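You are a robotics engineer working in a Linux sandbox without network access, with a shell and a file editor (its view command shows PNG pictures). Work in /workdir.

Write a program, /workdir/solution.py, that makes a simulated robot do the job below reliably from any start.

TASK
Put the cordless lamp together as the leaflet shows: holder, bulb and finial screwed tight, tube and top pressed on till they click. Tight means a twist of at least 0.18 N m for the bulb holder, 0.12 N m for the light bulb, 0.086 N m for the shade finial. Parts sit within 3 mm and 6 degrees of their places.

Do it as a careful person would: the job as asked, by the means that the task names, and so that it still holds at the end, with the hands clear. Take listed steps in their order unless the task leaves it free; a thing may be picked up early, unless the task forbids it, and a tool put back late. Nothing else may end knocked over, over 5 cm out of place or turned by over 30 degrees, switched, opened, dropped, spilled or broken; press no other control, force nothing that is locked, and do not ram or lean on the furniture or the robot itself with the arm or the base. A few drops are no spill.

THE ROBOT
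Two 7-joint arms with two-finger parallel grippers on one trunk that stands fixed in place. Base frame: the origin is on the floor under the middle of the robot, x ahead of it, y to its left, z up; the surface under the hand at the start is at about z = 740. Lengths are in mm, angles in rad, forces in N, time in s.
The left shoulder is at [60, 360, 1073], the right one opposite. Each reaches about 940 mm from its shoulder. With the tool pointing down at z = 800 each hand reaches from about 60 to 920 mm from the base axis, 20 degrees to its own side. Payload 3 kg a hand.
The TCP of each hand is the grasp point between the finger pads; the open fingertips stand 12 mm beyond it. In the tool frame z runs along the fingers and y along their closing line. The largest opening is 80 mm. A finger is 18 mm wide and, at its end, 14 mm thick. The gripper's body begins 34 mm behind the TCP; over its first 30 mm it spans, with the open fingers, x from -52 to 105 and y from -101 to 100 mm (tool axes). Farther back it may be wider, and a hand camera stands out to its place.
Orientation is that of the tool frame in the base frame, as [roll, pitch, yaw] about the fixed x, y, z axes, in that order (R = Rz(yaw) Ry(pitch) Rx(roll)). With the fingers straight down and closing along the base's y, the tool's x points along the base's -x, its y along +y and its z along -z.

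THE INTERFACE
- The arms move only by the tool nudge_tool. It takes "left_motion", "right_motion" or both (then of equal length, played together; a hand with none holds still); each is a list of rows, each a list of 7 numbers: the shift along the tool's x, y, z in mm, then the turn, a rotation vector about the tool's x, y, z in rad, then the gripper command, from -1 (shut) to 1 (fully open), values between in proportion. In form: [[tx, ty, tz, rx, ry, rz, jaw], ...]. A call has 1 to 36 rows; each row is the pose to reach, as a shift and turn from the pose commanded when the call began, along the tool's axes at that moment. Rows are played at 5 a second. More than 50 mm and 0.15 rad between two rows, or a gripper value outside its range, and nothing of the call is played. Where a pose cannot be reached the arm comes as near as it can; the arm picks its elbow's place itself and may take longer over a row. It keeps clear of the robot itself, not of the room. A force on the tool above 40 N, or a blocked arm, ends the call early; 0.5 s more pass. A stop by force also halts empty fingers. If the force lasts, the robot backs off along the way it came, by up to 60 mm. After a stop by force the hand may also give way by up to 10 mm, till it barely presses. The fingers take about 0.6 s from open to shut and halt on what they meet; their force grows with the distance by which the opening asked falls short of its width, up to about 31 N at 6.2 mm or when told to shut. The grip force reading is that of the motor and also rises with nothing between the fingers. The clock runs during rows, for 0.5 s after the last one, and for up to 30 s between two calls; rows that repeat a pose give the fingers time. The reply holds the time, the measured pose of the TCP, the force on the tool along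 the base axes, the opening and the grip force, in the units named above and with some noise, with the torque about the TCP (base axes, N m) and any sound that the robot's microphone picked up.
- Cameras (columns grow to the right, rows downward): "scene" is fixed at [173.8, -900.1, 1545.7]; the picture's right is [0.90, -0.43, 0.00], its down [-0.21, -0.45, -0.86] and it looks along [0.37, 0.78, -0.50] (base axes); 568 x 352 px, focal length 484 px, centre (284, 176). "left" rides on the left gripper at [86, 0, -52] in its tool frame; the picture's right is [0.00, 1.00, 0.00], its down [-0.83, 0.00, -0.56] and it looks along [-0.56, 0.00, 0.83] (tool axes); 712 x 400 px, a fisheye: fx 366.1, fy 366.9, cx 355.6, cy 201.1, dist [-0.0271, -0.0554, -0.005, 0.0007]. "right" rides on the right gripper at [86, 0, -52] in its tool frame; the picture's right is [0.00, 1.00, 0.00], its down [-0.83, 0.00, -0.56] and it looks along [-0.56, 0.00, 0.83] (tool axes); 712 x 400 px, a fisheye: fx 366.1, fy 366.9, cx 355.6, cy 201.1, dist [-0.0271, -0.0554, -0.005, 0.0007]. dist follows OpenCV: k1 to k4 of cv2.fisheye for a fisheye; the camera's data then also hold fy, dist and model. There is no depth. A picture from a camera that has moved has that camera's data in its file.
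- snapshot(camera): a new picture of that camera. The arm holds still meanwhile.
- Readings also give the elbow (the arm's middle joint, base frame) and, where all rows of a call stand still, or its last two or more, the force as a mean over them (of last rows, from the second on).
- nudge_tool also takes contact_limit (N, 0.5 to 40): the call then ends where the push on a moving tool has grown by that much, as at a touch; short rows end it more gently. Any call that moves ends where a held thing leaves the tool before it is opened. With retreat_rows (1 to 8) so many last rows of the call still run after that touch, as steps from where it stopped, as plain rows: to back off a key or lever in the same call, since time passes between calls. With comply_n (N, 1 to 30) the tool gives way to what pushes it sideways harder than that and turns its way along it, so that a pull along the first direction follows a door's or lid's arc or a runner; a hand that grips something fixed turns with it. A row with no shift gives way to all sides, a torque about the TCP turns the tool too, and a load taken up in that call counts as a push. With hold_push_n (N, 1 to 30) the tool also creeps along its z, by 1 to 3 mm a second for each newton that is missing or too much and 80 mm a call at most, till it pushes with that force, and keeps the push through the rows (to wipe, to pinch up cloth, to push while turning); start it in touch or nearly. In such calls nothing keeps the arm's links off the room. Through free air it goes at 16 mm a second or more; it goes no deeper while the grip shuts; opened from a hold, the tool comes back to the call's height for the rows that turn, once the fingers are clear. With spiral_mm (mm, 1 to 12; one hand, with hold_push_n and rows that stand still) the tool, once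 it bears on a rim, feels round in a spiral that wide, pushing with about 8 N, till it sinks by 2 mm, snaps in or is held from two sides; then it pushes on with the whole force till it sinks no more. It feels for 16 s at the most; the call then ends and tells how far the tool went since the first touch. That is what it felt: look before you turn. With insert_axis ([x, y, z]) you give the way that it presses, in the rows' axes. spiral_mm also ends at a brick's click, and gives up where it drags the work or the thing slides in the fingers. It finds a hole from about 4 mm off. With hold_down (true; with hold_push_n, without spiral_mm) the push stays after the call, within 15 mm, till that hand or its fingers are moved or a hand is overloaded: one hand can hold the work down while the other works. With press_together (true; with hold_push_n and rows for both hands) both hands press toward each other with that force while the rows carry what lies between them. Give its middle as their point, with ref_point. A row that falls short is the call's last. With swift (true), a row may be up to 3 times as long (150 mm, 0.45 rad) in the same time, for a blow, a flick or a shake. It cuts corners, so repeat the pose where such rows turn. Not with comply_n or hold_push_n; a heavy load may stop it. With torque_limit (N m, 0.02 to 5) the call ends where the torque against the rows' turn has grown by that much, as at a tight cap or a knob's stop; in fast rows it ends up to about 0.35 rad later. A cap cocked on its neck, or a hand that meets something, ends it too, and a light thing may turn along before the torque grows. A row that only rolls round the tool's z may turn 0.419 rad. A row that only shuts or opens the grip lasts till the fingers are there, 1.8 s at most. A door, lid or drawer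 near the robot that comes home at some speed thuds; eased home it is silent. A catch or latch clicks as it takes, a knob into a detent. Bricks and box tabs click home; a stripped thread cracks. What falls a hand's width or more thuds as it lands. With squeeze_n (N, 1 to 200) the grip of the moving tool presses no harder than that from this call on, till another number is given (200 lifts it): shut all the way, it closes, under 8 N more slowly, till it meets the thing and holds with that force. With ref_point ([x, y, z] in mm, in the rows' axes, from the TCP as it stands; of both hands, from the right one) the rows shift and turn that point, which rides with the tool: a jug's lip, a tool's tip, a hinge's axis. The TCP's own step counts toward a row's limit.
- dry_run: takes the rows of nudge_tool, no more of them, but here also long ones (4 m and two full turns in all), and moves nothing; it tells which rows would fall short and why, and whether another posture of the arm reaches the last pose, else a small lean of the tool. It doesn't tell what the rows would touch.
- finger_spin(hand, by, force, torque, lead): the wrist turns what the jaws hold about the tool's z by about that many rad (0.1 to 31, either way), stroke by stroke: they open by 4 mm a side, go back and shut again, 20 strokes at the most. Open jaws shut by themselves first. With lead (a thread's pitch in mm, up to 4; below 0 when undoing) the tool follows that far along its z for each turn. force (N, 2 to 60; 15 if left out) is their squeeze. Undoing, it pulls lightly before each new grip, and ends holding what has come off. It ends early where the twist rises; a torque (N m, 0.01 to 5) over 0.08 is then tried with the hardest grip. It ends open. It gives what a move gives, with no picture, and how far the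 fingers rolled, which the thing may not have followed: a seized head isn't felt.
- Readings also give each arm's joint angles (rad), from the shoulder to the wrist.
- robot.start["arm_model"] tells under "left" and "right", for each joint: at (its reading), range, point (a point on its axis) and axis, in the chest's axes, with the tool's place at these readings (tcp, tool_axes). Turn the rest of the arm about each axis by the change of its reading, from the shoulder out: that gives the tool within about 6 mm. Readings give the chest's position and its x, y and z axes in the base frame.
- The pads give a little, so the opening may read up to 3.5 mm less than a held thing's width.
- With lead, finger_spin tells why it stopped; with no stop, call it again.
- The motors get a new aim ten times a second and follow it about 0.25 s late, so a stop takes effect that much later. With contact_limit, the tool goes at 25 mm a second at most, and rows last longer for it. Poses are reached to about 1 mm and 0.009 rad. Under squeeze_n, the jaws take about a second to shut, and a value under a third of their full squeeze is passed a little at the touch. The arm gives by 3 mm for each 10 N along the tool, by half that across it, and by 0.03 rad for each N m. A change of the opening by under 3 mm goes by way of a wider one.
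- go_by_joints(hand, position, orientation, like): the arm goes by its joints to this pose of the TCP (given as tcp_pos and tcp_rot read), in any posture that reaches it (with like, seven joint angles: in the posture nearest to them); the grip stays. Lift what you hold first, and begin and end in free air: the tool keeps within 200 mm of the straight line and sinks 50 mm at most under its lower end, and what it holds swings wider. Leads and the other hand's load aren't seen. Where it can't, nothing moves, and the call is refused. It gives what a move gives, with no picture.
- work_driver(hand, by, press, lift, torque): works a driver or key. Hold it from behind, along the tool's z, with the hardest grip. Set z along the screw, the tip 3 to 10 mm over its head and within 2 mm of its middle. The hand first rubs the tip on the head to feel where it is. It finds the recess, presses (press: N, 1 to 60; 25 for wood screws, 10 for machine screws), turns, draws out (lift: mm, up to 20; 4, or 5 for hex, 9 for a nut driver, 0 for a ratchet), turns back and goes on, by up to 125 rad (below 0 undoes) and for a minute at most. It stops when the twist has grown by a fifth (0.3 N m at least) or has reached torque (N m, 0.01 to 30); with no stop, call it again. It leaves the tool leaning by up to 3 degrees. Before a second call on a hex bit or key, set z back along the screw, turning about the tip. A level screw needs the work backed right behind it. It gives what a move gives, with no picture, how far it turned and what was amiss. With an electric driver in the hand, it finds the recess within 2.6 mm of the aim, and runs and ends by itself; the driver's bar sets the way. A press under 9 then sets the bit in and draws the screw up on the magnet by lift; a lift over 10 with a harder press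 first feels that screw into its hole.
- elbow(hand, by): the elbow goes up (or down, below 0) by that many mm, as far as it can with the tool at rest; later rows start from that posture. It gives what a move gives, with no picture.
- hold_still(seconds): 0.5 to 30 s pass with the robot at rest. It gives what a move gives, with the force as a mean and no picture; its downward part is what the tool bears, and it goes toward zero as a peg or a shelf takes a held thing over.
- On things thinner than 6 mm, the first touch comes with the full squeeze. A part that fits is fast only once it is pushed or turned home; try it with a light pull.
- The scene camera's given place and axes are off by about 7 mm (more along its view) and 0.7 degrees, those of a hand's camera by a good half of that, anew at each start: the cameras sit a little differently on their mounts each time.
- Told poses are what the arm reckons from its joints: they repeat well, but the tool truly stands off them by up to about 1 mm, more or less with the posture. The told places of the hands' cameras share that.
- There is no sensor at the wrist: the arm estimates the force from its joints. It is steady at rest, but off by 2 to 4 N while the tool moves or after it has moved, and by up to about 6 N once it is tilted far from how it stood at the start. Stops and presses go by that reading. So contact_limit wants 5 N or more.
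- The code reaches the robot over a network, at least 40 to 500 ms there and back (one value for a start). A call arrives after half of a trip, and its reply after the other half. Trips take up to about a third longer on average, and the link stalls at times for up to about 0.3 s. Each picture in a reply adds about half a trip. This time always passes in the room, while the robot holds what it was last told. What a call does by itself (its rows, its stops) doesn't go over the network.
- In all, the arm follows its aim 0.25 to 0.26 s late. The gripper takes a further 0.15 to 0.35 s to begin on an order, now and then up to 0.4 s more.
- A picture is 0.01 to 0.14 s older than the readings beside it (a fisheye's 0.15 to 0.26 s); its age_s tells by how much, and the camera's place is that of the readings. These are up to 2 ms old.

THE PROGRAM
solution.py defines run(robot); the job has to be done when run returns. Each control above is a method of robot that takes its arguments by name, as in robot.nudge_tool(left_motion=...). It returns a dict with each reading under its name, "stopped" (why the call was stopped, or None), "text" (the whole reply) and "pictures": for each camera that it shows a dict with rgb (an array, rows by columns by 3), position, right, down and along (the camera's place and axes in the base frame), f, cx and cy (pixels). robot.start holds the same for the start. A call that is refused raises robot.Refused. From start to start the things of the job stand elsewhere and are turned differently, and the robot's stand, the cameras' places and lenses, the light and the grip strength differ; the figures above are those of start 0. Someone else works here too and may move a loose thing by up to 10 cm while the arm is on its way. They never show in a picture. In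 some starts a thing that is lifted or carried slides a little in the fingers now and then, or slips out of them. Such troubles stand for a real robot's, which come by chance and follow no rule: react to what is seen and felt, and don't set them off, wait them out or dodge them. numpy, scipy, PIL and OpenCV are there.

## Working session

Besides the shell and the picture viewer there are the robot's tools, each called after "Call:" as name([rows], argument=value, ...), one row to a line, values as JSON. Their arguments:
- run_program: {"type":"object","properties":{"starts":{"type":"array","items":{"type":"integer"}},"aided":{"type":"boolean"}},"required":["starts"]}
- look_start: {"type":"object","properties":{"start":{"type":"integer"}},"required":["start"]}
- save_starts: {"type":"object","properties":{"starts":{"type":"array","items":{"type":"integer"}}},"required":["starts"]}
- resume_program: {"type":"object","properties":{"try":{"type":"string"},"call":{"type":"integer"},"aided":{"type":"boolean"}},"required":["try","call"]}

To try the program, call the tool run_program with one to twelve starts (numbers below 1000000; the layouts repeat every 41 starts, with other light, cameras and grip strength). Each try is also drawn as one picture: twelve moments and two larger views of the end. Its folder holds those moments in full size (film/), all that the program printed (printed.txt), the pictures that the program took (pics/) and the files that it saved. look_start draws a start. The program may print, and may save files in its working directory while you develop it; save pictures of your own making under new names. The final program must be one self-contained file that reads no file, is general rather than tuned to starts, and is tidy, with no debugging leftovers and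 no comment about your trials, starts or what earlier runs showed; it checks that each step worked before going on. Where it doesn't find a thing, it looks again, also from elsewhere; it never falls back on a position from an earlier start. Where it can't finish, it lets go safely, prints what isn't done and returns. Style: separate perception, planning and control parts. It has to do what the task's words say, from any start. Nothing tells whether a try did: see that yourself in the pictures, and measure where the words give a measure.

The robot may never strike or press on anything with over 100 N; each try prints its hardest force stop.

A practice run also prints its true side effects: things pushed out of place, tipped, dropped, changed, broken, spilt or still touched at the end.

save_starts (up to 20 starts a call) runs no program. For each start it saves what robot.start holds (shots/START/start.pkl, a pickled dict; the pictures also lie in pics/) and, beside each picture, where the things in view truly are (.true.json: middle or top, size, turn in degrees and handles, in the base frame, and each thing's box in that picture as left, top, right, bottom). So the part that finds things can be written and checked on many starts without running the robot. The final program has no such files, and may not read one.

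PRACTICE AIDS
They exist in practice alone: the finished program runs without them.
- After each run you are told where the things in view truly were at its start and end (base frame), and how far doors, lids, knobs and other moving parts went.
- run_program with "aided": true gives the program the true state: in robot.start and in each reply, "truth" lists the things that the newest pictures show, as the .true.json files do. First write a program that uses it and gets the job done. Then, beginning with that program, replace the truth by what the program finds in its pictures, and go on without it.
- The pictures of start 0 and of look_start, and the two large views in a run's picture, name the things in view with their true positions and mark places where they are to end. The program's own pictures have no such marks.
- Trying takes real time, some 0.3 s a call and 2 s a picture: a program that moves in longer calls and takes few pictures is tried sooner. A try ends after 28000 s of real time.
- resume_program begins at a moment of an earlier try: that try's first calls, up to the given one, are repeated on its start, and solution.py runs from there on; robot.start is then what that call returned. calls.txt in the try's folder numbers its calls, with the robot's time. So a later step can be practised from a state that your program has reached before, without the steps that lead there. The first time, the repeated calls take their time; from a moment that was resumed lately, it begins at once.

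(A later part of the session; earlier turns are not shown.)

Call:
run_program(starts=[31,36,72,77,113,118,166,175,183,80], aided=true)

```text
start 31: the program ran to its end; ended at 1148 s after 462 calls; force stops 0; side effects: none; picture: runs/041_start31/film.png
truly, at the start (base frame, mm): seat disc middle [495.0, 211.0, 747.0], turned -104.0 degrees; pear vase middle [673.0, 219.0, 769.0], turned -100.0 degrees; spacer ring middle [570.0, 347.0, 745.0], turned 14.0 degrees; round bead middle [547.0, 48.0, 757.0], turned -30.0 degrees; gallery dish middle [766.0, 166.0, 747.0], turned 124.0 degrees; lamp shade middle [750.0, -214.0, 794.0], turned -11.0 degrees; bulb holder middle [738.0, 365.0, 756.0], turned -78.0 degrees; light bulb middle [617.0, 123.0, 770.0], turned 126.0 degrees; opal tube middle [550.0, -381.0, 785.0], turned 71.0 degrees; studded top middle [535.0, -60.0, 762.0], turned -93.0 degrees; shade finial middle [836.0, -36.0, 754.0], turned -131.0 degrees; lamp foot middle [728.0, 0.0, 816.0], turned -90.0 degrees; espresso cup middle [710.0, -500.0, 768.0], turned -90.0 degrees
truly, at the end (base frame, mm): seat disc middle [728.0, 0.0, 768.0], turned -115.0 degrees; pear vase middle [727.0, 1.0, 804.0], turned -147.0 degrees; spacer ring middle [728.0, 0.0, 838.0], turned -15.0 degrees; round bead middle [728.0, 0.0, 861.0], turned -44.0 degrees; lamp shade middle [727.0, 1.0, 946.0], turned 28.0 degrees; opal tube middle [727.0, 0.0, 927.0], turned 101.0 degrees; studded top middle [727.0, 0.0, 987.0], turned -94.0 degrees; shade finial middle [727.0, 0.0, 1014.0], turned -13.0 degrees; espresso spoon middle [607.0, -587.0, 755.0], turned -90.0 degrees; espresso spoon middle [643.0, -587.0, 755.0], turned -90.0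 degrees
The lamp is together.

start 36: the program ran to its end; ended at 1162 s after 428 calls; force stops 0; side effects: none; picture: runs/041_start36/film.png
truly, at the start (base frame, mm): seat disc middle [649.0, 118.0, 747.0], turned 16.0 degrees; pear vase middle [809.0, 163.0, 769.0], turned 27.0 degrees; spacer ring middle [649.0, 265.0, 745.0], turned -75.0 degrees; round bead middle [931.0, 272.0, 757.0], turned 69.0 degrees; gallery dish middle [501.0, 250.0, 747.0], turned -160.0 degrees; lamp shade middle [752.0, -344.0, 794.0], turned 180.0 degrees; bulb holder middle [578.0, 87.0, 756.0], turned -121.0 degrees; light bulb middle [747.0, -192.0, 770.0], turned 47.0 degrees; opal tube middle [819.0, 76.0, 785.0], turned 94.0 degrees; studded top middle [588.0, -30.0, 762.0], turned -15.0 degrees; shade finial middle [532.0, -252.0, 754.0], turned 47.0 degrees; lamp foot middle [728.0, -50.0, 816.0], turned -90.0 degrees
truly, at the end (base frame, mm): seat disc middle [728.0, -49.0, 768.0], turned 0.0 degrees; pear vase middle [728.0, -48.0, 804.0], turned 49.0 degrees; spacer ring middle [728.0, -49.0, 838.0], turned -99.0 degrees; round bead middle [728.0, -49.0, 861.0], turned -166.0 degrees; lamp shade middle [729.0, -49.0, 946.0], turned -159.0 degrees; opal tube middle [728.0, -49.0, 927.0], turned 37.0 degrees; studded top middle [728.0, -49.0, 987.0], turned -7.0 degrees; shade finial middle [728.0, -49.0, 1014.0], turned 40.0 degrees; espresso spoon middle [607.0, -637.0, 755.0], turned -90.0 degrees; espresso spoon middle [643.0, -637.0, 755.0], turned -90.0 degrees
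The lamp is together.

start 72: the program ran to its end; ended at 1052 s after 444 calls; force stops 0; side effects: none; picture: runs/041_start72/film.png
truly, at the start (base frame, mm): seat disc middle [495.0, 210.0, 747.0], turned -104.0 degrees; pear vase middle [673.0, 218.0, 769.0], turned -100.0 degrees; spacer ring middle [570.0, 346.0, 745.0], turned 14.0 degrees; round bead middle [547.0, 48.0, 757.0], turned -30.0 degrees; gallery dish middle [766.0, 166.0, 747.0], turned 124.0 degrees; lamp shade middle [750.0, -214.0, 794.0], turned -11.0 degrees; bulb holder middle [738.0, 364.0, 756.0], turned -78.0 degrees; light bulb middle [617.0, 122.0, 770.0], turned 126.0 degrees; opal tube middle [549.0, -381.0, 785.0], turned 71.0 degrees; studded top middle [535.0, -60.0, 762.0], turned -93.0 degrees; shade finial middle [836.0, -37.0, 754.0], turned -131.0 degrees; lamp foot middle [728.0, 0.0, 816.0], turned -90.0 degrees
truly, at the end (base frame, mm): seat disc middle [729.0, -1.0, 768.0], turned -114.0 degrees; pear vase middle [729.0, 0.0, 804.0], turned -146.0 degrees; spacer ring middle [729.0, -1.0, 838.0], turned -13.0 degrees; round bead middle [728.0, 0.0, 861.0], turned -43.0 degrees; gallery dish middle [728.0, 0.0, 885.0], turned 110.0 degrees; lamp shade middle [729.0, 0.0, 946.0], turned 6.0 degrees; opal tube middle [728.0, 0.0, 927.0], turned 101.0 degrees; studded top middle [728.0, 0.0, 987.0], turned -80.0 degrees; shade finial middle [728.0, 0.0, 1014.0], turned 77.0 degrees; espresso spoon middle [607.0, -587.0, 755.0], turned -90.0 degrees; espresso spoon middle [643.0, -587.0, 755.0], turned -90.0 degrees
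The lamp is together.

start 77: the program ran to its end; ended at 1074 s after 444 calls; force stops 0; side effects: none; picture: runs/041_start77/film.png
truly, at the start (base frame, mm): seat disc middle [649.0, 118.0, 747.0], turned 16.0 degrees; pear vase middle [809.0, 163.0, 769.0], turned 27.0 degrees; spacer ring middle [648.0, 265.0, 745.0], turned -75.0 degrees; round bead middle [931.0, 272.0, 757.0], turned 69.0 degrees; gallery dish middle [501.0, 250.0, 747.0], turned -160.0 degrees; lamp shade middle [752.0, -343.0, 794.0], turned 180.0 degrees; bulb holder middle [578.0, 87.0, 756.0], turned -121.0 degrees; light bulb middle [747.0, -192.0, 770.0], turned 47.0 degrees; opal tube middle [819.0, 76.0, 785.0], turned 94.0 degrees; studded top middle [588.0, -30.0, 762.0], turned -15.0 degrees; shade finial middle [532.0, -252.0, 754.0], turned 48.0 degrees; lamp foot middle [728.0, -50.0, 816.0], turned -90.0 degrees; leaflet middle [977.0, -60.0, 873.0], turned -90.0 degrees
truly, at the end (base frame, mm): seat disc middle [731.0, -49.0, 768.0], turned -8.0 degrees; pear vase middle [730.0, -50.0, 804.0], turned 52.0 degrees; spacer ring middle [731.0, -50.0, 838.0], turned -107.0 degrees; round bead middle [731.0, -49.0, 861.0], turned -138.0 degrees; lamp shade middle [732.0, -49.0, 946.0], turned -158.0 degrees; opal tube middle [731.0, -50.0, 927.0], turned 37.0 degrees; studded top middle [731.0, -50.0, 987.0], turned -7.0 degrees; shade finial middle [731.0, -50.0, 1014.0], turned 43.0 degrees; espresso spoon middle [607.0, -637.0, 755.0], turned -90.0 degrees; espresso spoon middle [643.0, -637.0, 755.0], turned -90.0 degrees
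The lamp is together.

start 113: the program ran to its end; ended at 1198 s after 529 calls; force stops 0; side effects: none; picture: runs/041_start113/film.png
truly, at the start (base frame, mm): seat disc middle [495.0, 210.0, 747.0], turned -104.0 degrees; pear vase middle [673.0, 218.0, 769.0], turned -100.0 degrees; spacer ring middle [570.0, 346.0, 745.0], turned 14.0 degrees; round bead middle [547.0, 48.0, 757.0], turned -30.0 degrees; gallery dish middle [766.0, 166.0, 747.0], turned 124.0 degrees; lamp shade middle [750.0, -214.0, 794.0], turned -11.0 degrees; bulb holder middle [738.0, 364.0, 756.0], turned -78.0 degrees; light bulb middle [617.0, 122.0, 770.0], turned 126.0 degrees; opal tube middle [549.0, -381.0, 785.0], turned 71.0 degrees; studded top middle [535.0, -60.0, 762.0], turned -93.0 degrees; shade finial middle [836.0, -37.0, 754.0], turned -131.0 degrees; espresso cup middle [710.0, -500.0, 768.0], turned -90.0 degrees; lamp foot middle [728.0, 0.0, 816.0], turned -90.0 degrees
truly, at the end (base frame, mm): seat disc middle [728.0, 0.0, 768.0], turned -108.0 degrees; pear vase middle [729.0, 0.0, 804.0], turned -146.0 degrees; spacer ring middle [728.0, 1.0, 838.0], turned -13.0 degrees; round bead middle [728.0, 1.0, 861.0], turned 100.0 degrees; gallery dish middle [728.0, 0.0, 885.0], turned 110.0 degrees; lamp shade middle [727.0, 1.0, 946.0], turned 5.0 degrees; opal tube middle [728.0, 0.0, 927.0], turned 101.0 degrees; studded top middle [728.0, 0.0, 987.0], turned -80.0 degrees; shade finial middle [728.0, 0.0, 1014.0], turned -54.0 degrees; espresso spoon middle [607.0, -587.0, 755.0], turned -90.0 degrees; espresso spoon middle [643.0, -587.0, 755.0], turned -90.0 degrees
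The lamp is together.

start 118: the program ran to its end; ended at 1042 s after 411 calls; force stops 0; side effects: none; picture: runs/041_start118/film.png
truly, at the start (base frame, mm): seat disc middle [649.0, 118.0, 747.0], turned 16.0 degrees; pear vase middle [809.0, 163.0, 769.0], turned 27.0 degrees; spacer ring middle [649.0, 265.0, 745.0], turned -75.0 degrees; round bead middle [931.0, 272.0, 757.0], turned 69.0 degrees; gallery dish middle [501.0, 250.0, 747.0], turned -160.0 degrees; lamp shade middle [752.0, -344.0, 794.0], turned 180.0 degrees; bulb holder middle [578.0, 87.0, 756.0], turned -121.0 degrees; light bulb middle [747.0, -192.0, 770.0], turned 47.0 degrees; opal tube middle [819.0, 76.0, 785.0], turned 94.0 degrees; studded top middle [588.0, -30.0, 762.0], turned -15.0 degrees; shade finial middle [532.0, -252.0, 754.0], turned 47.0 degrees; lamp foot middle [728.0, -50.0, 816.0], turned -90.0 degrees; leaflet middle [977.0, -61.0, 873.0], turned -90.0 degrees; espresso cup middle [710.0, -550.0, 768.0], turned -90.0 degrees
truly, at the end (base frame, mm): seat disc middle [728.0, -51.0, 768.0], turned -3.0 degrees; pear vase middle [729.0, -51.0, 804.0], turned 54.0 degrees; spacer ring middle [729.0, -51.0, 838.0], turned -99.0 degrees; round bead middle [728.0, -50.0, 861.0], turned -138.0 degrees; lamp shade middle [730.0, -51.0, 946.0], turned -162.0 degrees; opal tube middle [729.0, -51.0, 927.0], turned 125.0 degrees; studded top middle [729.0, -51.0, 987.0], turned -8.0 degrees; shade finial middle [729.0, -51.0, 1014.0], turned 29.0 degrees; espresso spoon middle [607.0, -637.0, 755.0], turned -90.0 degrees; espresso spoon middle [643.0, -637.0, 755.0], turned -90.0 degrees
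The lamp is together.

start 166: the program ran to its end; ended at 1048 s after 414 calls; force stops 0; side effects: none; picture: runs/041_start166/film.png
truly, at the start (base frame, mm): seat disc middle [627.0, 353.0, 747.0], turned -85.0 degrees; pear vase middle [789.0, 346.0, 769.0], turned 48.0 degrees; spacer ring middle [675.0, 435.0, 745.0], turned -113.0 degrees; round bead middle [722.0, 516.0, 757.0], turned -32.0 degrees; gallery dish middle [643.0, 219.0, 747.0], turned -146.0 degrees; lamp shade middle [723.0, -234.0, 794.0], turned -98.0 degrees; bulb holder middle [514.0, 410.0, 756.0], turned -6.0 degrees; light bulb middle [615.0, -67.0, 770.0], turned 111.0 degrees; opal tube middle [736.0, -19.0, 785.0], turned 99.0 degrees; studded top middle [835.0, 14.0, 762.0], turned -97.0 degrees; shade finial middle [582.0, 41.0, 754.0], turned 59.0 degrees; espresso spoon middle [607.0, -487.0, 755.0], turned -90.0 degrees; espresso spoon middle [643.0, -487.0, 755.0], turned -90.0 degrees; espresso cup middle [710.0, -506.0, 768.0], turned -90.0 degrees; espresso cup middle [710.0, -400.0, 768.0], turned -90.0 degrees
truly, at the end (base frame, mm): seat disc middle [728.0, 99.0, 768.0], turned -121.0 degrees; pear vase middle [728.0, 101.0, 804.0], turned 27.0 degrees; spacer ring middle [728.0, 100.0, 838.0], turned 174.0 degrees; round bead middle [728.0, 100.0, 861.0], turned -56.0 degrees; lamp shade middle [728.0, 100.0, 946.0], turned -75.0 degrees; opal tube middle [729.0, 99.0, 927.0], turned 122.0 degrees; studded top middle [729.0, 99.0, 987.0], turned -144.0 degrees; shade finial middle [729.0, 99.0, 1014.0], turned -114.0 degrees; espresso spoon middle [607.0, -487.0, 755.0], turned -90.0 degrees; espresso spoon middle [643.0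, -487.0, 755.0], turned -90.0 degrees
The lamp is together.

start 175: the program ran to its end; ended at 397 s after 181 calls; force stops 0; side effects: none; picture: runs/041_start175/film.png
truly, at the start (base frame, mm): seat disc middle [582.0, -66.0, 747.0], turned -103.0 degrees; pear vase middle [843.0, 455.0, 769.0], turned 8.0 degrees; spacer ring middle [580.0, 182.0, 745.0], turned -69.0 degrees; round bead middle [539.0, 383.0, 757.0], turned 124.0 degrees; gallery dish middle [649.0, 538.0, 747.0], turned -95.0 degrees; lamp shade middle [751.0, -141.0, 794.0], turned -92.0 degrees; bulb holder middle [617.0, 383.0, 756.0], turned -81.0 degrees; light bulb middle [734.0, 318.0, 770.0], turned 15.0 degrees; opal tube middle [486.0, -120.0, 785.0], turned -107.0 degrees; studded top middle [590.0, 90.0, 762.0], turned 53.0 degrees; shade finial middle [851.0, 58.0, 754.0], turned 158.0 degrees; espresso cup middle [710.0, -350.0, 768.0], turned -90.0 degrees
truly, at the end (base frame, mm): seat disc middle [727.0, 150.0, 768.0], turned 40.0 degrees; pear vase middle [932.0, 434.0, 769.0], turned 13.0 degrees; spacer ring middle [580.0, 182.0, 745.0], turned -69.0 degrees; round bead middle [539.0, 383.0, 757.0], turned 124.0 degrees; gallery dish middle [649.0, 538.0, 747.0], turned -95.0 degrees; lamp shade middle [751.0, -141.0, 794.0], turned -92.0 degrees; bulb holder middle [617.0, 383.0, 756.0], turned -81.0 degrees; light bulb middle [734.0, 318.0, 770.0], turned 15.0 degrees; opal tube middle [486.0, -120.0, 785.0], turned -107.0 degrees; studded top middle [590.0, 90.0, 762.0], turned 53.0 degrees; shade finial middle [461.0, 20.0, 754.0], turned -116.0 degrees; espresso spoon middle [607.0, -437.0, 755.0], turned -90.0 degrees;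 espresso spoon middle [643.0, -437.0, 755.0], turned -90.0 degrees
Not done: pear vase, spacer ring, round bead, gallery dish, bulb holder, light bulb, opal tube, studded top, lamp shade, shade finial (no arm can take the pear vase).

start 183: the program ran to its end; ended at 1057 s after 405 calls; force stops 0; side effects: none; picture: runs/041_start183/film.png
truly, at the start (base frame, mm): seat disc middle [559.0, 69.0, 747.0], turned -83.0 degrees; pear vase middle [688.0, 193.0, 769.0], turned 92.0 degrees; spacer ring middle [644.0, 69.0, 745.0], turned 20.0 degrees; round bead middle [804.0, 269.0, 757.0], turned -47.0 degrees; gallery dish middle [535.0, 240.0, 747.0], turned -97.0 degrees; lamp shade middle [688.0, -379.0, 794.0], turned -87.0 degrees; bulb holder middle [565.0, 164.0, 756.0], turned -177.0 degrees; light bulb middle [692.0, -169.0, 770.0], turned 75.0 degrees; opal tube middle [531.0, -135.0, 785.0], turned -24.0 degrees; studded top middle [511.0, -265.0, 762.0], turned 53.0 degrees; shade finial middle [836.0, 11.0, 754.0], turned -108.0 degrees; lamp foot middle [728.0, -50.0, 816.0], turned -90.0 degrees
truly, at the end (base frame, mm): seat disc middle [739.0, -22.0, 768.0], turned -152.0 degrees; pear vase middle [739.0, -22.0, 804.0], turned 57.0 degrees; spacer ring middle [738.0, -22.0, 838.0], turned -80.0 degrees; round bead middle [739.0, -21.0, 861.0], turned -103.0 degrees; gallery dish middle [739.0, -22.0, 885.0], turned -102.0 degrees; lamp shade middle [739.0, -23.0, 946.0], turned -59.0 degrees; bulb holder middle [739.0, -22.0, 898.0], turned 126.0 degrees; light bulb middle [739.0, -22.0, 932.0], turned 48.0 degrees; opal tube middle [739.0, -22.0, 927.0], turned -23.0 degrees; studded top middle [739.0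, -22.0, 987.0], turned 82.0 degrees; shade finial middle [739.0, -22.0, 1014.0], turned -69.0 degrees; espresso spoon middle [607.0, -637.0, 755.0], turned -90.0 degrees; espresso spoon middle [643.0, -637.0, 755.0], turned -90.0 degrees
The lamp is together.

start 80: the program ran to its end; ended at 1081 s after 448 calls; force stops 0; side effects: none; picture: runs/041_start80/film.png
truly, at the start (base frame, mm): seat disc middle [525.0, 115.0, 747.0], turned 71.0 degrees; pear vase middle [699.0, 338.0, 769.0], turned -151.0 degrees; spacer ring middle [761.0, 452.0, 745.0], turned -114.0 degrees; round bead middle [725.0, 37.0, 757.0], turned -83.0 degrees; gallery dish middle [620.0, 583.0, 747.0], turned -63.0 degrees; lamp shade middle [724.0, -137.0, 794.0], turned -1.0 degrees; bulb holder middle [790.0, 144.0, 756.0], turned 146.0 degrees; light bulb middle [800.0, 9.0, 770.0], turned 170.0 degrees; opal tube middle [585.0, -262.0, 785.0], turned 177.0 degrees; studded top middle [652.0, 13.0, 762.0], turned -171.0 degrees; shade finial middle [572.0, -65.0, 754.0], turned 143.0 degrees; espresso cup middle [660.0, -350.0, 768.0], turned -90.0 degrees; lamp foot middle [678.0, 150.0, 816.0], turned -90.0 degrees; sugar pot lid middle [743.0, -382.0, 753.0], turned -90.0 degrees; espresso spoon middle [593.0, -437.0, 755.0], turned -90.0 degrees; espresso spoon middle [557.0, -437.0, 755.0], turned -90.0 degrees
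truly, at the end (base frame, mm): seat disc middle [678.0, 150.0, 768.0], turned 110.0 degrees; pear vase middle [679.0, 150.0, 804.0], turned -168.0 degrees; spacer ring middle [678.0, 150.0, 838.0], turned -126.0 degrees; round bead middle [679.0, 149.0, 861.0], turned -75.0 degrees; gallery dish middle [678.0, 150.0, 885.0], turned -103.0 degrees; lamp shade middle [679.0, 149.0, 946.0], turned 45.0 degrees; opal tube middle [678.0, 150.0, 927.0], turned -96.0 degrees; studded top middle [678.0, 150.0, 987.0], turned -76.0 degrees; shade finial middle [678.0, 150.0, 1014.0], turned 163.0 degrees; espresso spoon middle [557.0, -437.0, 755.0], turned -90.0 degrees; espresso spoon middle [593.0, -437.0, 755.0], turned -90.0 degrees; espresso cup middle [660.0, -456.0, 768.0], turned -90.0 degrees; espresso cup middle [660.0, -350.0, 768.0], turned -90.0 degrees
The lamp is together.
```

```bash
cd /workdir; n=$(ls runs | tail -1 | cut -c1-3); python3 dev/brief.py $n 2>&1 | cut -c1-260 | head -120
```

```text
== 041_start31
    finial(r c15.2 t26 shift) [search#47]
   !! #58 ! install Setback the shade finial could not be gripped
    shade(r c3.0 shift) finial(r c15.7 t26 shift) disc(l c0.2) vase(l c0.2) ring(l c0.0) bead(r c0.0) dish(l c0.0) holder(l c0.0) bulb(l c0.0) tube(r c0.0) top(l c4.9 t-7 shift) top(l c0.1) shade(l c0.5 t-7) finial(r c0.3) | end 1147.4 s elbow y 376 j3 0.58 sw
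== 041_start36
    disc(r c0.4) vase(l c1.6 t-7) ring(l c0.5) bead(l c11.3 t34 shift) bead(r c0.0) [search#154]
   !! #165 ! install Setback the round bead was not where it had been
    bead(r c0.4) dish(l c0.7) holder(r c0.0) bulb(r c2.7) tube(l c4.4 t-7 shift) tube(r c0.2) top(r c0.1) shade(r c0.0) finial(r c0.1) | end 1162.0 s elbow y 372 j3 0.34 swings 25
== 041_start72
    finial(r c14.9 t26 shift) [search#45]
   !! #56 ! install Setback the shade finial could not be gripped
    shade(r c3.0 shift) finial(r c15.1 t26 shift) disc(l c0.2) vase(l c0.2) ring(l c0.0) bead(r c0.0) dish(l c0.0) holder(l c0.0) bulb(l c0.0) tube(r c0.0) top(l c0.1) shade(r c0.5 t-7) [spiral#399] finial(r c0.4) | end 1051.7 s elbow y 377 j3 0.58 swings 26
== 041_start77
    disc(r c0.4) [search#54]
   !! #63 ! install Slipped the seat disc has slipped out
    disc(r c0.4) vase(l c1.8 t-7) ring(l c0.5) [search#138]
   !! #144 ! install Setback the spacer ring was not where it had been
    ring(l c0.5) bead(l c11.5 t34 shift) bead(r c0.0) dish(l c0.7) holder(r c0.0) bulb(r c3.3) tube(l c4.4 t-7 shift) tube(r c0.2) top(r c0.1) [spiral#377] shade(r c0.0) finial(r c0.1) | end 1074.1 s elbow y 376 j3 0.45 swings 20
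== 041_start80
    disc(l c0.2) holder(l c7.7 t7 shift) [search#72]
   !! #78 ! install Setback the bulb holder was not where it had been
    vase(l c0.0) ring(l c0.0) shade(r c3.0 shift) bead(l c0.7) dish(l c0.0) holder(l c9.5 t-7 shift) holder(l c0.1) bulb(r c5.5 t-15 shift) bulb(l c0.0) tube(r c3.1 shift) tube(l c0.0) top(r c4.4 t7 shift) top(l c0.1) [spiral#386] shade(l c0.0) finial(l c1.1) 
== 041_start113
    finial(r c15.1 t26 shift) [search#83]
   !! #94 ! install Setback the shade finial could not be gripped
    finial(r c18.3 t26 shift) [search#103]
   !! #114 ! install Setback the shade finial could not be gripped
    disc(l c0.2) [search#137]
   !! #143 ! install Slipped the seat disc has slipped out
    disc(l c0.2) finial(r c26.2 t-19 shift) vase(l c0.2) ring(l c0.0) bead(r c0.0) [search#265]
   !! #274 ! install Slipped the round bead has slipped out
    bead(l c0.0) dish(l c0.0) holder(l c0.0) bulb(l c0.0) [spiral#363] tube(r c0.0) top(l c0.1) shade(r c0.5 t-7) finial(r c0.4) [search#489]
   !! #495 ! install Setback the shade finial was not where it had been
    finial(r c0.7) | end 1198.2 s elbow y 379 j3 0.57 swings 38
== 041_start118
    disc(r c0.4) vase(l c1.8 t-7) ring(l c0.5) bead(l c11.4 t34 shift) bead(r c0.0) dish(l c0.7) holder(r c0.0) bulb(r c3.5) [spiral#253] tube(l c4.5 t-7 shift) [search#274]
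   !! #282 ! install Setback the opal tube was not where it had been
    tube(l c13.3 t-22 shift) tube(r c0.2) top(r c0.1) shade(r c0.0) finial(r c0.1) | end 1041.5 s elbow y 377 j3 0.45 swings 19
== 041_start166
    disc(l c0.0) vase(l c0.0) ring(l c0.2) bead(l c0.0) [search#123]
   !! #129 ! install Slipped the round bead has slipped out
    bead(l c0.0) dish(l c0.0) holder(l c0.1) bulb(l c4.4) tube(l c1.0) [spiral#263] top(r c13.9 t-26 shift) top(l c0.0) shade(r c1.4 t-15) finial(r c10.2 t30 shift) finial(l c0.0) | end 1047.8 s elbow y 435 j3 0.64 swings 19
== 041_start175
    finial(l c13.3 t30 shift) disc(l c1.3) vase(l c0.7 t-7) [search#92]
   !! #98 ! install Setback the pear vase was not where it had been
    [search#98]
   !! #104 ! install Setback no arm can take the pear vase
    [search#104]
   !! #110 ! install Setback no arm can take the pear vase
    [search#110]
   !! #116 ! install Setback no arm can take the pear vase
    [search#116]
   !! #122 ! install Setback no arm can take the pear vase
    [search#122]
   !! #128 ! install Setback no arm can take the pear vase
    [search#128]
   !! #134 ! install Setback no arm can take the pear vase
    [search#134]
   !! #140 ! install Setback no arm can take the pear vase
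    [search#140]
   !! #146 ! install Setback no arm can take the pear vase
    [search#146]
   !! #152 ! install Setback no arm can take the pear vase
    [search#152]
   !! #158 ! install Setback no arm can take the pear vase
    [search#158]
   !! #164 ! install Setback no arm can take the pear vase
    [search#164]
   !! #170 ! install Setback no arm can take the pear vase
    [search#170]
   !! #176 ! install Setback no arm can take the pear vase
    | end 396.9 s elbow y 417 j3 0.46 swings 9
== 041_start183
    finial(l c8.9 t-26 shift) disc(r c0.2) [spiral#80] vase(l c0.5 t-7) ring(r c0.3) bead(l c0.5 t-7) dish(l c1.0) holder(l c0.7) bulb(r c0.4) [spiral#260] [again#276]
   !! #287 ! install Setback the light bulb does not sit fast in its place
    tube(r c0.0) top(r c0.3) shade(r c0.5 t-7) finial(r c0.3) | end 1057.1 s elbow y 377 j3 1.17 swings 19
```

```bash
cd /workdir; cat dev/seg.sh; dev/seg.sh 041_start31 33 47 210; dev/seg.sh 041_start31 76 98 210; echo; dev/seg.sh 041_start113 66 84 210;  dev/seg.sh 041_start113 94 104 210; echo; dev/seg.sh 041_start183 254 290 210
```

```text
#!/bin/bash
# seg.sh run from to [width]
awk -v a=$2 -v b=$3 '{n=substr($2,2)+0; if(n>=a&&n<=b) print}' /workdir/runs/$1/out.txt | sed 's/   */  /g; s/right hand out of reach, approached as far as the arm can/REACH/; s/left hand out of reach, approached as far as the arm can/REACH/; s/ (1 is at the shoulder)//; s/stopped in row//; s/the force on the tool//' | cut -c1-${4:-200}
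  51.2 #33  .dry every row is in reach
  51.2 #33  > carry_out plan(shade finial right c15.2 <[836.2 -35.7 760.7] y203 t26> -> [ 460. -180.] y24 t26)
  51.2 #33  > take plan(shade finial right c15.2 <[836.2 -35.7 760.7] y203 t26> -> [ 460. -180.] y24 t26)
  70.2 #34  . r 21  [754.6 -34.5 963.4] F [0.2, -0.1, 1.9] w 80.1 0.2 j0.36,0.71,0.17 e-251  
  72.9 #35  . r 10  [836.1 -35.4 867.8] F [-0.5, -0.8, -0.1] w 80.1 0.0 j0.12,1.06,0.40 e-289  
  72.9 #35  > sighted right shade finial <[836.2 -35.7 740. ] lean 0 head 0> 12
  72.9 #36  = sighted  -> <[837.3 -36.5 740. ] lean 0 head 0> TRUTH [836.0, -36.0] z[740.0, 768.0] tilt0
  74.8 #37  . r 3  [837.2 -36.9 797.2] F [0.1, 0.9, 0.0] w 80.1 0.1 j0.15,1.21,0.37 e-281  
  74.8 #37  > sighted right shade finial <[837.3 -36.5 740. ] lean 0 head 0> 5
  74.8 #38  = sighted  -> <[836.6 -36.4 740. ] lean 0 head 0> TRUTH [836.0, -36.0] z[740.0, 768.0] tilt0
  76.8 #39  . r 2  [837.3 -36.9 789.5] F [2.9, 1.3, 3.6] w 47.1 0.1 j0.15,1.23,0.38 e-281  
  77.9 #40  . r 2  [837.2 -37.  789.5] F [5.0, 0.5, 4.9] w 47.1 0.1 j0.15,1.23,0.38 e-281  
  79.1 #41  . r 2  [837.4 -37.  789.8] F [5.7, 0.6, 6.3] w 47.1 0.0 j0.15,1.23,0.38 e-280  
  80.3 #42  . r 5 {'contact_limit': 8.0} [837.  -37.  788.5] F [0.0, 1.1, -0.6] w 47.1 0.0 j0.15,1.24,0.38 e-281 STOP: 2 (right hand):  changed by as muc 
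  81.8 #43  . r 5 {'contact_limit': 8.0} [837.8 -36.5 780.8] F [2.3, -0.2, -0.4] w 47.1 0.0 j0.16,1.25,0.37 e-277 STOP: 3 (right hand):  changed by as muc 
  83.2 #44  . r 4 {'contact_limit': 8.0} [838.  -36.4 778.1] F [5.4, 0.8, 0.9] w 47.1 0.0 j0.17,1.26,0.37 e-277 STOP: 3 (right hand):  changed by as muc 
  84.4 #45  . r 3 {'contact_limit': 8.0} [838.2 -36.4 779.1] F [0.8, 0.1, 1.2] w 47.1 0.0 j0.17,1.26,0.36 e-277 STOP: 2 (right hand):  changed by as muc 
  86.8 #46  . r 8  [833.1 -36.5 928.7] F [-1.1, 1.6, -0.5] w 47.1 0.0 j0.10,0.95,0.44 e-296  
  88.2 #47  . r 1  [833.1 -36.6 928.6] F [-1.0, 1.5, -1.0] w 80.1 0.0 j0.09,0.95,0.45 e-298  
  88.2 #47  > search shade finial [836.6 -36.4]
 143.3 #76  . r 1  [ 439.5 -199.7  928.9] F [0.0, 1.3, -0.4] w 80.1 0.2 j0.08,-0.17,0.34 e-331  
 143.3 #76  = install  -> False TRUTH [495.0, 211.0] z[740.0, 753.0] tilt0
 143.3 #76  > install seat disc
 143.3 #77  .dry every row is in reach
 143.3 #77  > carry_out plan(shade finial right c15.7 <[837.3 -35.9 760.7] y195 t26> -> [420.  60.] y19 t26)
 143.3 #77  > take plan(shade finial right c15.7 <[837.3 -35.9 760.7] y195 t26> -> [420.  60.] y19 t26)
 149.2 #78  . r 2  [ 439.7 -199.3  959.7] F [-0.3, 0.3, 0.1] w 80.1 0.1 j0.09,-0.24,0.32 e-334  
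 150.4 #79  . r go_by_joints  [ 439.4 -198.8  959.5] F [0.4, 0.6, 1.1] w 80.1 0.1 j0.25,-0.23,0.15 e-345  
 155.3 #80  . r 21  [802.2 -49.  958.4] F [-1.9, 0.4, 0.8] w 80.1 0.0 j0.17,0.79,0.34 e-287  
 157.3 #81  . r 6  [836.5 -35.6 867. ] F [0.1, 0.0, -1.1] w 80.1 0.1 j0.15,1.06,0.38 e-282  
 157.3 #81  > sighted right shade finial <[837.3 -35.9 740. ] lean 0 head 0> 12
 157.3 #82  = sighted  -> <[837.1 -35.7 740. ] lean 0 head 0> TRUTH [836.0, -36.0] z[740.0, 768.0] tilt0
 159.1 #83  . r 3  [836.9 -35.3 797.7] F [0.8, 0.7, 0.1] w 80.1 0.0 j0.18,1.20,0.34 e-274  
 159.1 #83  > sighted right shade finial <[837.1 -35.7 740. ] lean 0 head 0> 5
 159.1 #84  = sighted  -> <[837. -36. 740.] lean 0 head 0> TRUTH [836.0, -36.0] z[740.0, 768.0] tilt0
 161.2 #85  . r 2  [836.5 -36.1 787.7] F [-1.5, 0.2, -0.5] w 47.1 0.1 j0.18,1.22,0.33 e-274  
 162.3 #86  . r 2  [837.1 -35.1 787.7] F [-1.8, 0.5, -0.5] w 47.1 0.1 j0.19,1.23,0.33 e-274  
 163.4 #87  . r 2  [837.2 -35.2 787.9] F [-1.7, 0.1, -1.1] w 47.1 0.2 j0.19,1.23,0.33 e-274  
 165.2 #88  . r 5 {'contact_limit': 8.0} [836.4 -35.9 760.3] F [0.5, 0.3, -0.1] w 47.1 0.0 j0.20,1.29,0.32 e-270  
 167.1 #89  . r 1  [837.5 -36.7 760.4] F [-0.2, 0.4, 0.6] w 22.9 33.0 j0.20,1.29,0.33 e-271  
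 167.1 #90  = depth_in_hand shade finial [-9.3 -0.  18.1] [ 0.4  0.  -0.9] -> -1.00 TRUTH [837.0, -36.0] z[740.0, 768.0] tilt0
 167.1 #90  = take  -> -1.00 
 167.1 #90  > set_down right [420.  60.] 0.34 0.46
 169.5 #91  . r 6  [836.7 -35.9 967.4] F [1.6, 0.6, -0.1] w 22.9 32.9 j0.11,0.91,0.45 e-291  
 171.1 #92  . r go_by_joints  [836.9 -36.  968. ] F [0.4, -0.9, -0.4] w 22.9 32.7 j0.41,0.86,-0.01 e-245  
 176.0 #93  . r 21  [456.1  50.5 966.7] F [0.1, 1.3, -0.1] w 22.9 33.0 j1.27,0.52,-0.58 e-167  
 178.2 #94  . r 7  [419.5  59.5 801.5] F [-0.2, 0.1, 0.1] w 22.9 32.5 j1.26,0.72,-0.50 e-122  
 180.4 #95  . r 7 {'contact_limit': 8.0} [419.5  59.8 770.6] F [0.8, 0.9, 1.2] w 22.9 32.7 j1.23,0.78,-0.47 e-113  
 183.7 #96  . r 13 {'contact_limit': 5.0} [419.9  59.8 760.6] F [0.7, 0.4, 2.4] w 22.9 33.8 j1.23,0.80,-0.46 e-111 STOP: 13 (right hand):  changed by as mu 
 185.2 #97  . r 3 {'contact_limit': 5.0} [419.8  59.8 760.6] F [0.4, 0.1, 1.8] w 22.9 32.6 j1.22,0.80,-0.46 e-111 STOP: 3 (right hand):  changed by as muc 
 186.5 #98  . r 1  [419.8  59.9 760.6] F [0.3, 0.1, 1.8] w 46.8 0.1 j1.22,0.80,-0.46 e-111  

 105.6 #66  . r 21  [ 721.9 -130.3 1060. ] F [1.0, -0.5, 1.1] w 79.9 0.2 j0.49,0.50,-0.20 e-269  
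 106.8 #67  . r 3  [ 720.6 -119.7 1060.4] F [0.7, -0.8, -0.1] w 79.9 0.1 j0.51,0.51,-0.21 e-266  
 109.1 #69  . r 8  [ 519.5 -100.5 1060.3] F [-0.9, 0.3, -0.7] w 79.9 0.0 j0.62,-0.05,-0.11 e-328  
 109.1 #70  = survey  -> [10] 
 109.1 #70  > bring_foot_in_reach 
 109.1 #70  = bring_foot_in_reach  -> True 
 109.1 #70  > install seat disc
 109.1 #71  .dry every row is in reach
 109.1 #71  > carry_out plan(shade finial right c15.1 <[836.6 -37.1 760.7] y203 t26> -> [ 520. -220.] y47 t26)
 109.1 #71  > take plan(shade finial right c15.1 <[836.6 -37.1 760.7] y203 t26> -> [ 520. -220.] y47 t26)
 127.6 #72  . r 21  [711.7 -62.1 980.6] F [1.9, 0.4, 1.1] w 79.9 0.0 j0.47,0.66,0.03 e-240  
 131.6 #73  . r 17  [837.  -37.5 867.5] F [-1.0, 0.4, -3.1] w 79.9 0.1 j0.14,1.06,0.38 e-286  
 131.6 #73  > sighted right shade finial <[836.6 -37.1 740. ] lean 0 head 0> 12
 131.6 #74  = sighted  -> <[836.6 -38.4 740. ] lean 0 head 0> TRUTH [836.0, -37.0] z[740.0, 768.0] tilt0
 133.0 #75  . r 3  [836.8 -38.7 798.1] F [0.1, 0.3, 0.4] w 79.9 0.0 j0.16,1.20,0.35 e-279  
 133.0 #75  > sighted right shade finial <[836.6 -38.4 740. ] lean 0 head 0> 5
 133.0 #76  = sighted  -> <[836.4 -38.3 740. ] lean 0 head 0> TRUTH [836.0, -37.0] z[740.0, 768.0] tilt0
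 134.7 #77  . r 2  [837.1 -37.8 791.2] F [4.2, 0.3, 5.0] w 47.0 0.0 j0.15,1.22,0.37 e-280  
 135.7 #78  . r 2  [837.2 -38.  790.8] F [4.8, 0.5, 6.3] w 47.0 0.0 j0.16,1.22,0.37 e-280  
 136.7 #79  . r 2  [836.9 -38.4 790.9] F [9.0, 0.5, 7.5] w 47.0 0.1 j0.16,1.22,0.36 e-280  
 137.8 #80  . r 5 {'contact_limit': 8.0} [837.3 -38.1 788.5] F [1.7, 0.5, -0.4] w 47.0 0.0 j0.16,1.23,0.37 e-280 STOP: 2 (right hand):  changed by as muc 
 138.8 #81  . r 5 {'contact_limit': 8.0} [838.  -37.8 788.3] F [1.5, 0.2, -2.4] w 47.0 0.0 j0.16,1.23,0.36 e-278 STOP: 2 (right hand):  changed by as muc 
 141.0 #82  . r 8  [835.5 -36.5 929.7] F [0.8, -0.2, 0.4] w 47.0 0.1 j0.12,0.96,0.42 e-291  
 142.3 #83  . r 1  [835.5 -36.3 929.6] F [0.1, -0.4, -0.2] w 79.9 0.2 j0.12,0.96,0.42 e-291  
 142.3 #83  > search shade finial [836.4 -38.3]
 143.4 #84  . r 2  [835.7 -35.9 960. ] F [-1.4, 1.6, -0.5] w 79.9 0.2 j0.11,0.92,0.45 e-292  
 160.5 #94  = find_anyhow shade finial [3] -> shade finial <[836.6 -37.6 740. ] lean 0 head 0> 0.81 TRUTH [836.0, -37.0] z[740.0, 768.0] tilt0
 160.5 #94  ! take Setback the shade finial could not be gripped
 160.5 #94  ! carry_out Setback the shade finial could not be gripped
 160.5 #94  ! install Setback the shade finial could not be gripped
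 160.5 #94  > install seat disc
 160.5 #95  .dry every row is in reach
 160.5 #95  > carry_out plan(shade finial right c18.3 <[836.6 -37.6 760.7] y203 t26> -> [ 520. -220.] y47 t26)
 160.5 #95  > take plan(shade finial right c18.3 <[836.6 -37.6 760.7] y203 t26> -> [ 520. -220.] y47 t26)
 171.1 #96  . r 21  [836.6 -37.2 867.7] F [-0.6, -0.8, -0.9] w 79.9 0.0 j0.10,1.07,0.43 e-293  
 171.1 #96  > sighted right shade finial <[836.6 -37.6 740. ] lean 0 head 0> 12
 171.1 #97  = sighted  -> <[836.6 -38.3 740. ] lean 0 head 0> TRUTH [836.0, -37.0] z[740.0, 768.0] tilt0
 172.6 #98  . r 3  [836.7 -38.5 798.2] F [2.5, 1.5, -0.2] w 79.9 0.1 j0.13,1.21,0.40 e-286  
 172.6 #98  > sighted right shade finial <[836.6 -38.3 740. ] lean 0 head 0> 5
 172.6 #99  = sighted  -> <[836.3 -38.6 740. ] lean 0 head 0> TRUTH [836.0, -37.0] z[740.0, 768.0] tilt0
 174.3 #100  . r 2  [836.4 -38.6 790.9] F [4.8, 2.1, 5.1] w 47.0 0.0 j0.13,1.23,0.41 e-285  
 175.3 #101  . r 5 {'contact_limit': 8.0} [836.6 -39.  790. ] F [0.7, 0.1, -0.5] w 47.0 0.0 j0.13,1.24,0.41 e-285 STOP: 2 (right hand):  changed by as muc 
 177.3 #102  . r 7  [836.3 -38.5 929.2] F [1.6, 0.0, -2.0] w 47.0 0.1 j0.08,0.98,0.48 e-297  
 178.5 #103  . r 1  [836.3 -38.7 929.1] F [1.6, -0.2, -2.1] w 79.9 0.0 j0.08,0.98,0.48 e-297  
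 178.5 #103  > search shade finial [836.3 -38.6]
 179.5 #104  . r 2  [836.4 -38.6 959.3] F [0.0, 1.7, -1.3] w 79.9 0.0 j0.07,0.94,0.50 e-299  

 486.6 #254  = depth_in_hand light bulb [-0.3 -0.  41.9] [ 0.  0. -1.] -> -2.30 TRUTH [729.0, -51.0] z[934.0, 995.0] tilt0
 486.6 #254  > insert right [728.9 -50.9] 0.43
 487.9 #255  . r 3 {'contact_limit': 8.0} [729.  -50.9 963.5] F [-0.8, 0.2, -0.8] w 32.9 26.0 j0.36,0.70,0.11 e-259  
 488.9 #256  . r 2  [729.1 -51.1 962.5] F [-0.2, 1.0, -1.0] w 32.9 25.8 j0.36,0.70,0.11 e-259  
 489.9 #257  . r 2  [728.9 -51.  963.5] F [-0.4, 1.0, -1.2] w 32.9 25.7 j0.36,0.70,0.11 e-259  
 492.6 #258  . r 11 {'contact_limit': 6.0} [728.4 -50.6 953.4] F [-0.4, 1.2, -0.6] w 32.9 25.4 j0.36,0.71,0.11 e-257 STOP: 11 (right hand):  changed by as mu 
 494.1 #259  . r 5 {'contact_limit': 6.0} [728.1 -50.7 953.3] F [-0.2, 2.0, -1.0] w 32.9 25.4 j0.36,0.71,0.11 e-258 STOP: 5 (right hand):  changed by as muc 
 511.2 #260  . r 6 {'hold_push_n': 8, 'spiral_mm': 4} [729.3 -45.9 951. ] F [-2.1, -6.7, 8.7] w 32.9 25.8 j0.37,0.73,0.10 e-254  ['the right tool went since the first touch: [1.0, 4.7, -2.0]']
 512.0 #261  . r 1  [727.7 -44.7 950.7] F [-3.2, -3.1, 0.6] w 32.9 26.6 j0.36,0.73,0.11 e-255  
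 512.0 #261  > fasten right light bulb
 559.9 #262  . r finger_spin {'by': 12.566370614359172, 'force': 20, 'torque': 0.15, 'lead': 2.8} [731.7 -38.2 957.1] F [-0.3, 0.9, -1.4] w 75.9 0.0 j0.29,0.75,0.22 e-264 STOP:the twist at the wrist rose to the
 563.3 #263  . r finger_spin {'by': 1.0, 'force': 20, 'torque': 0.192, 'lead': 2.8} [728.  -43.6 956.8] F [-2.0, -1.3, -2.1] w 0.0 3.9 j0.28,0.74,0.22 e-267 STOP:the grip shut on nothing ['fingers rolled: 0.0',
 565.0 #264  . r 1  [728.2 -41.  957.6] F [1.0, 0.5, -1.3] w 57.3 0.1 j0.29,0.73,0.21 e-264  
 566.4 #265  . r 4  [727.9 -41.6 999.7] F [0.8, 1.8, -1.5] w 57.3 0.0 j0.29,0.69,0.22 e-266  
 567.5 #266  . r 1  [727.9 -41.5 999.7] F [0.7, 2.4, -1.2] w 80.0 0.0 j0.29,0.69,0.22 e-266  
 567.5 #266  > height_of right light bulb
 567.5 #266  > inspect_lamp right
 570.9 #267  . r 14  [ 672.  -21.9 1008.3] F [1.4, 0.1, 0.6] w 80.0 0.1 j0.50,0.52,0.01 e-250  
 575.0 #269  . r 17  [ 714.2 -112.7 1007.7] F [1.3, 1.2, -0.5] w 80.0 0.1 j0.17,0.54,0.25 e-302  
 575.0 #270  = find_lamp 7 [2] [728.9 -51. ] -> None TRUTH [738.0, -22.0] z[740.0, 892.0] tilt0
 575.0 #270  = find_lamp 7 [2] -> [739.7 -22.1] TRUTH [738.0, -22.0] z[740.0, 892.0] tilt0
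 579.4 #271  . r 17  [ 682.2  5.4 1007.1] F [-0.6, 1.2, -1.1] w 80.0 0.1 j0.52,0.60,0.01 e-236  
 582.1 #273  . r 10  [ 681.7  -50.8 1008. ] F [-0.4, 2.0, -0.3] w 80.0 0.1 j0.35,0.51,0.14 e-272  
 584.8 #275  . r 10  [ 726.7  -85.1 1007.7] F [0.9, 0.5, 0.4] w 80.0 0.1 j0.20,0.62,0.26 e-290  
 584.8 #276  = find_lamp 7 [3] [739.7 -22.1] -> [739.8 -22. ] TRUTH [738.0, -22.0] z[740.0, 892.0] tilt0
 584.8 #276  = inspect_lamp  -> [3] TRUTH [738.0, -22.0] z[740.0, 892.0] tilt0
 584.8 #276  = height_on_lamp light bulb [739.8 -22. ] [3] -> 166.95 TRUTH [738.0, -22.0] z[906.0, 967.0] tilt0
 584.8 #276  = height_of  -> 166.95 TRUTH [738.0, -22.0] z[906.0, 967.0] tilt0
 584.8 #276  > seat_again right light bulb 166.95
 587.6 #277  . r 10  [739.5 -21.8 982.7] F [-1.8, 0.7, 0.0] w 80.0 0.0 j0.39,0.78,0.12 e-245  
 588.6 #278  . r 2  [739.4 -21.9 982.8] F [-1.8, 0.3, -0.7] w 57.0 0.0 j0.39,0.78,0.12 e-245  
 591.0 #279  . r 9 {'contact_limit': 6.0} [739.8 -21.9 949.4] F [-0.8, 0.6, 0.3] w 57.0 0.0 j0.39,0.81,0.11 e-243  
 592.7 #280  . r 1  [739.4 -21.2 949.6] F [-2.7, 3.2, 0.3] w 32.7 25.7 j0.39,0.81,0.11 e-241  
 615.7 #281  . r finger_spin {'by': -6.283185307179586, 'force': 20, 'torque': 0.24, 'lead': -2.8} [738.3 -21.1 956.4] F [0.5, 1.1, 0.4] w 32.9 17.4 j0.10,0.88,0.59 e-286 STOP:it has come off its thread and is 
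 615.7 #281  > fasten right light bulb
 658.7 #282  . r finger_spin {'by': 12.566370614359172, 'force': 20, 'torque': 0.15, 'lead': 2.8} [738.3 -21.7 951.3] F [-0.8, 0.9, 0.3] w 50.8 0.2 j0.39,0.80,0.11 e-242  ['fingers rolled: 12.566', 'strokes: 5'
 699.4 #283  . r finger_spin {'by': 12.566370614359172, 'force': 20, 'torque': 0.15, 'lead': 2.8} [738.6 -21.6 947.9] F [0.6, 0.2, -1.7] w 50.6 0.0 j0.47,0.80,-0.01 e-231 STOP:the twist at the wrist rose to the
 712.2 #284  . r finger_spin {'by': 1.0, 'force': 20, 'torque': 0.192, 'lead': 2.8} [738.6 -21.6 948. ] F [-0.2, 1.1, 0.1] w 51.5 0.1 j0.48,0.80,-0.02 e-231 STOP:the twist at the wrist rose to the torque asked 
 713.5 #285  . r 1  [738.6 -21.6 948. ] F [-0.2, 1.1, 0.1] w 57.5 0.1 j0.48,0.80,-0.02 e-231  
 714.9 #286  . r 4  [ 738.6  -21.4 1000. ] F [1.2, 0.2, -1.4] w 57.5 0.0 j0.48,0.76,-0.02 e-233  
 716.0 #287  . r 1  [ 738.6  -21.4 1000. ] F [1.4, -0.1, -1.7] w 80.0 0.1 j0.48,0.76,-0.02 e-233  
 716.0 #287  ! install Setback the light bulb does not sit fast in its place
 716.0 #287  > install light bulb
 716.0 #287  > height_of right light bulb
 716.0 #287  > inspect_lamp right
 717.7 #288  . r 5  [ 681.7  5.  1007.4] F [1.4, 1.4, 0.1] w 80.0 0.1 j0.54,0.60,-0.01 e-234  
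 721.8 #290  . r 17  [ 725.9  -85.  1007.1] F [-1.1, -0.6, -0.6] w 80.0 0.0 j0.21,0.61,0.24 e-289  
```

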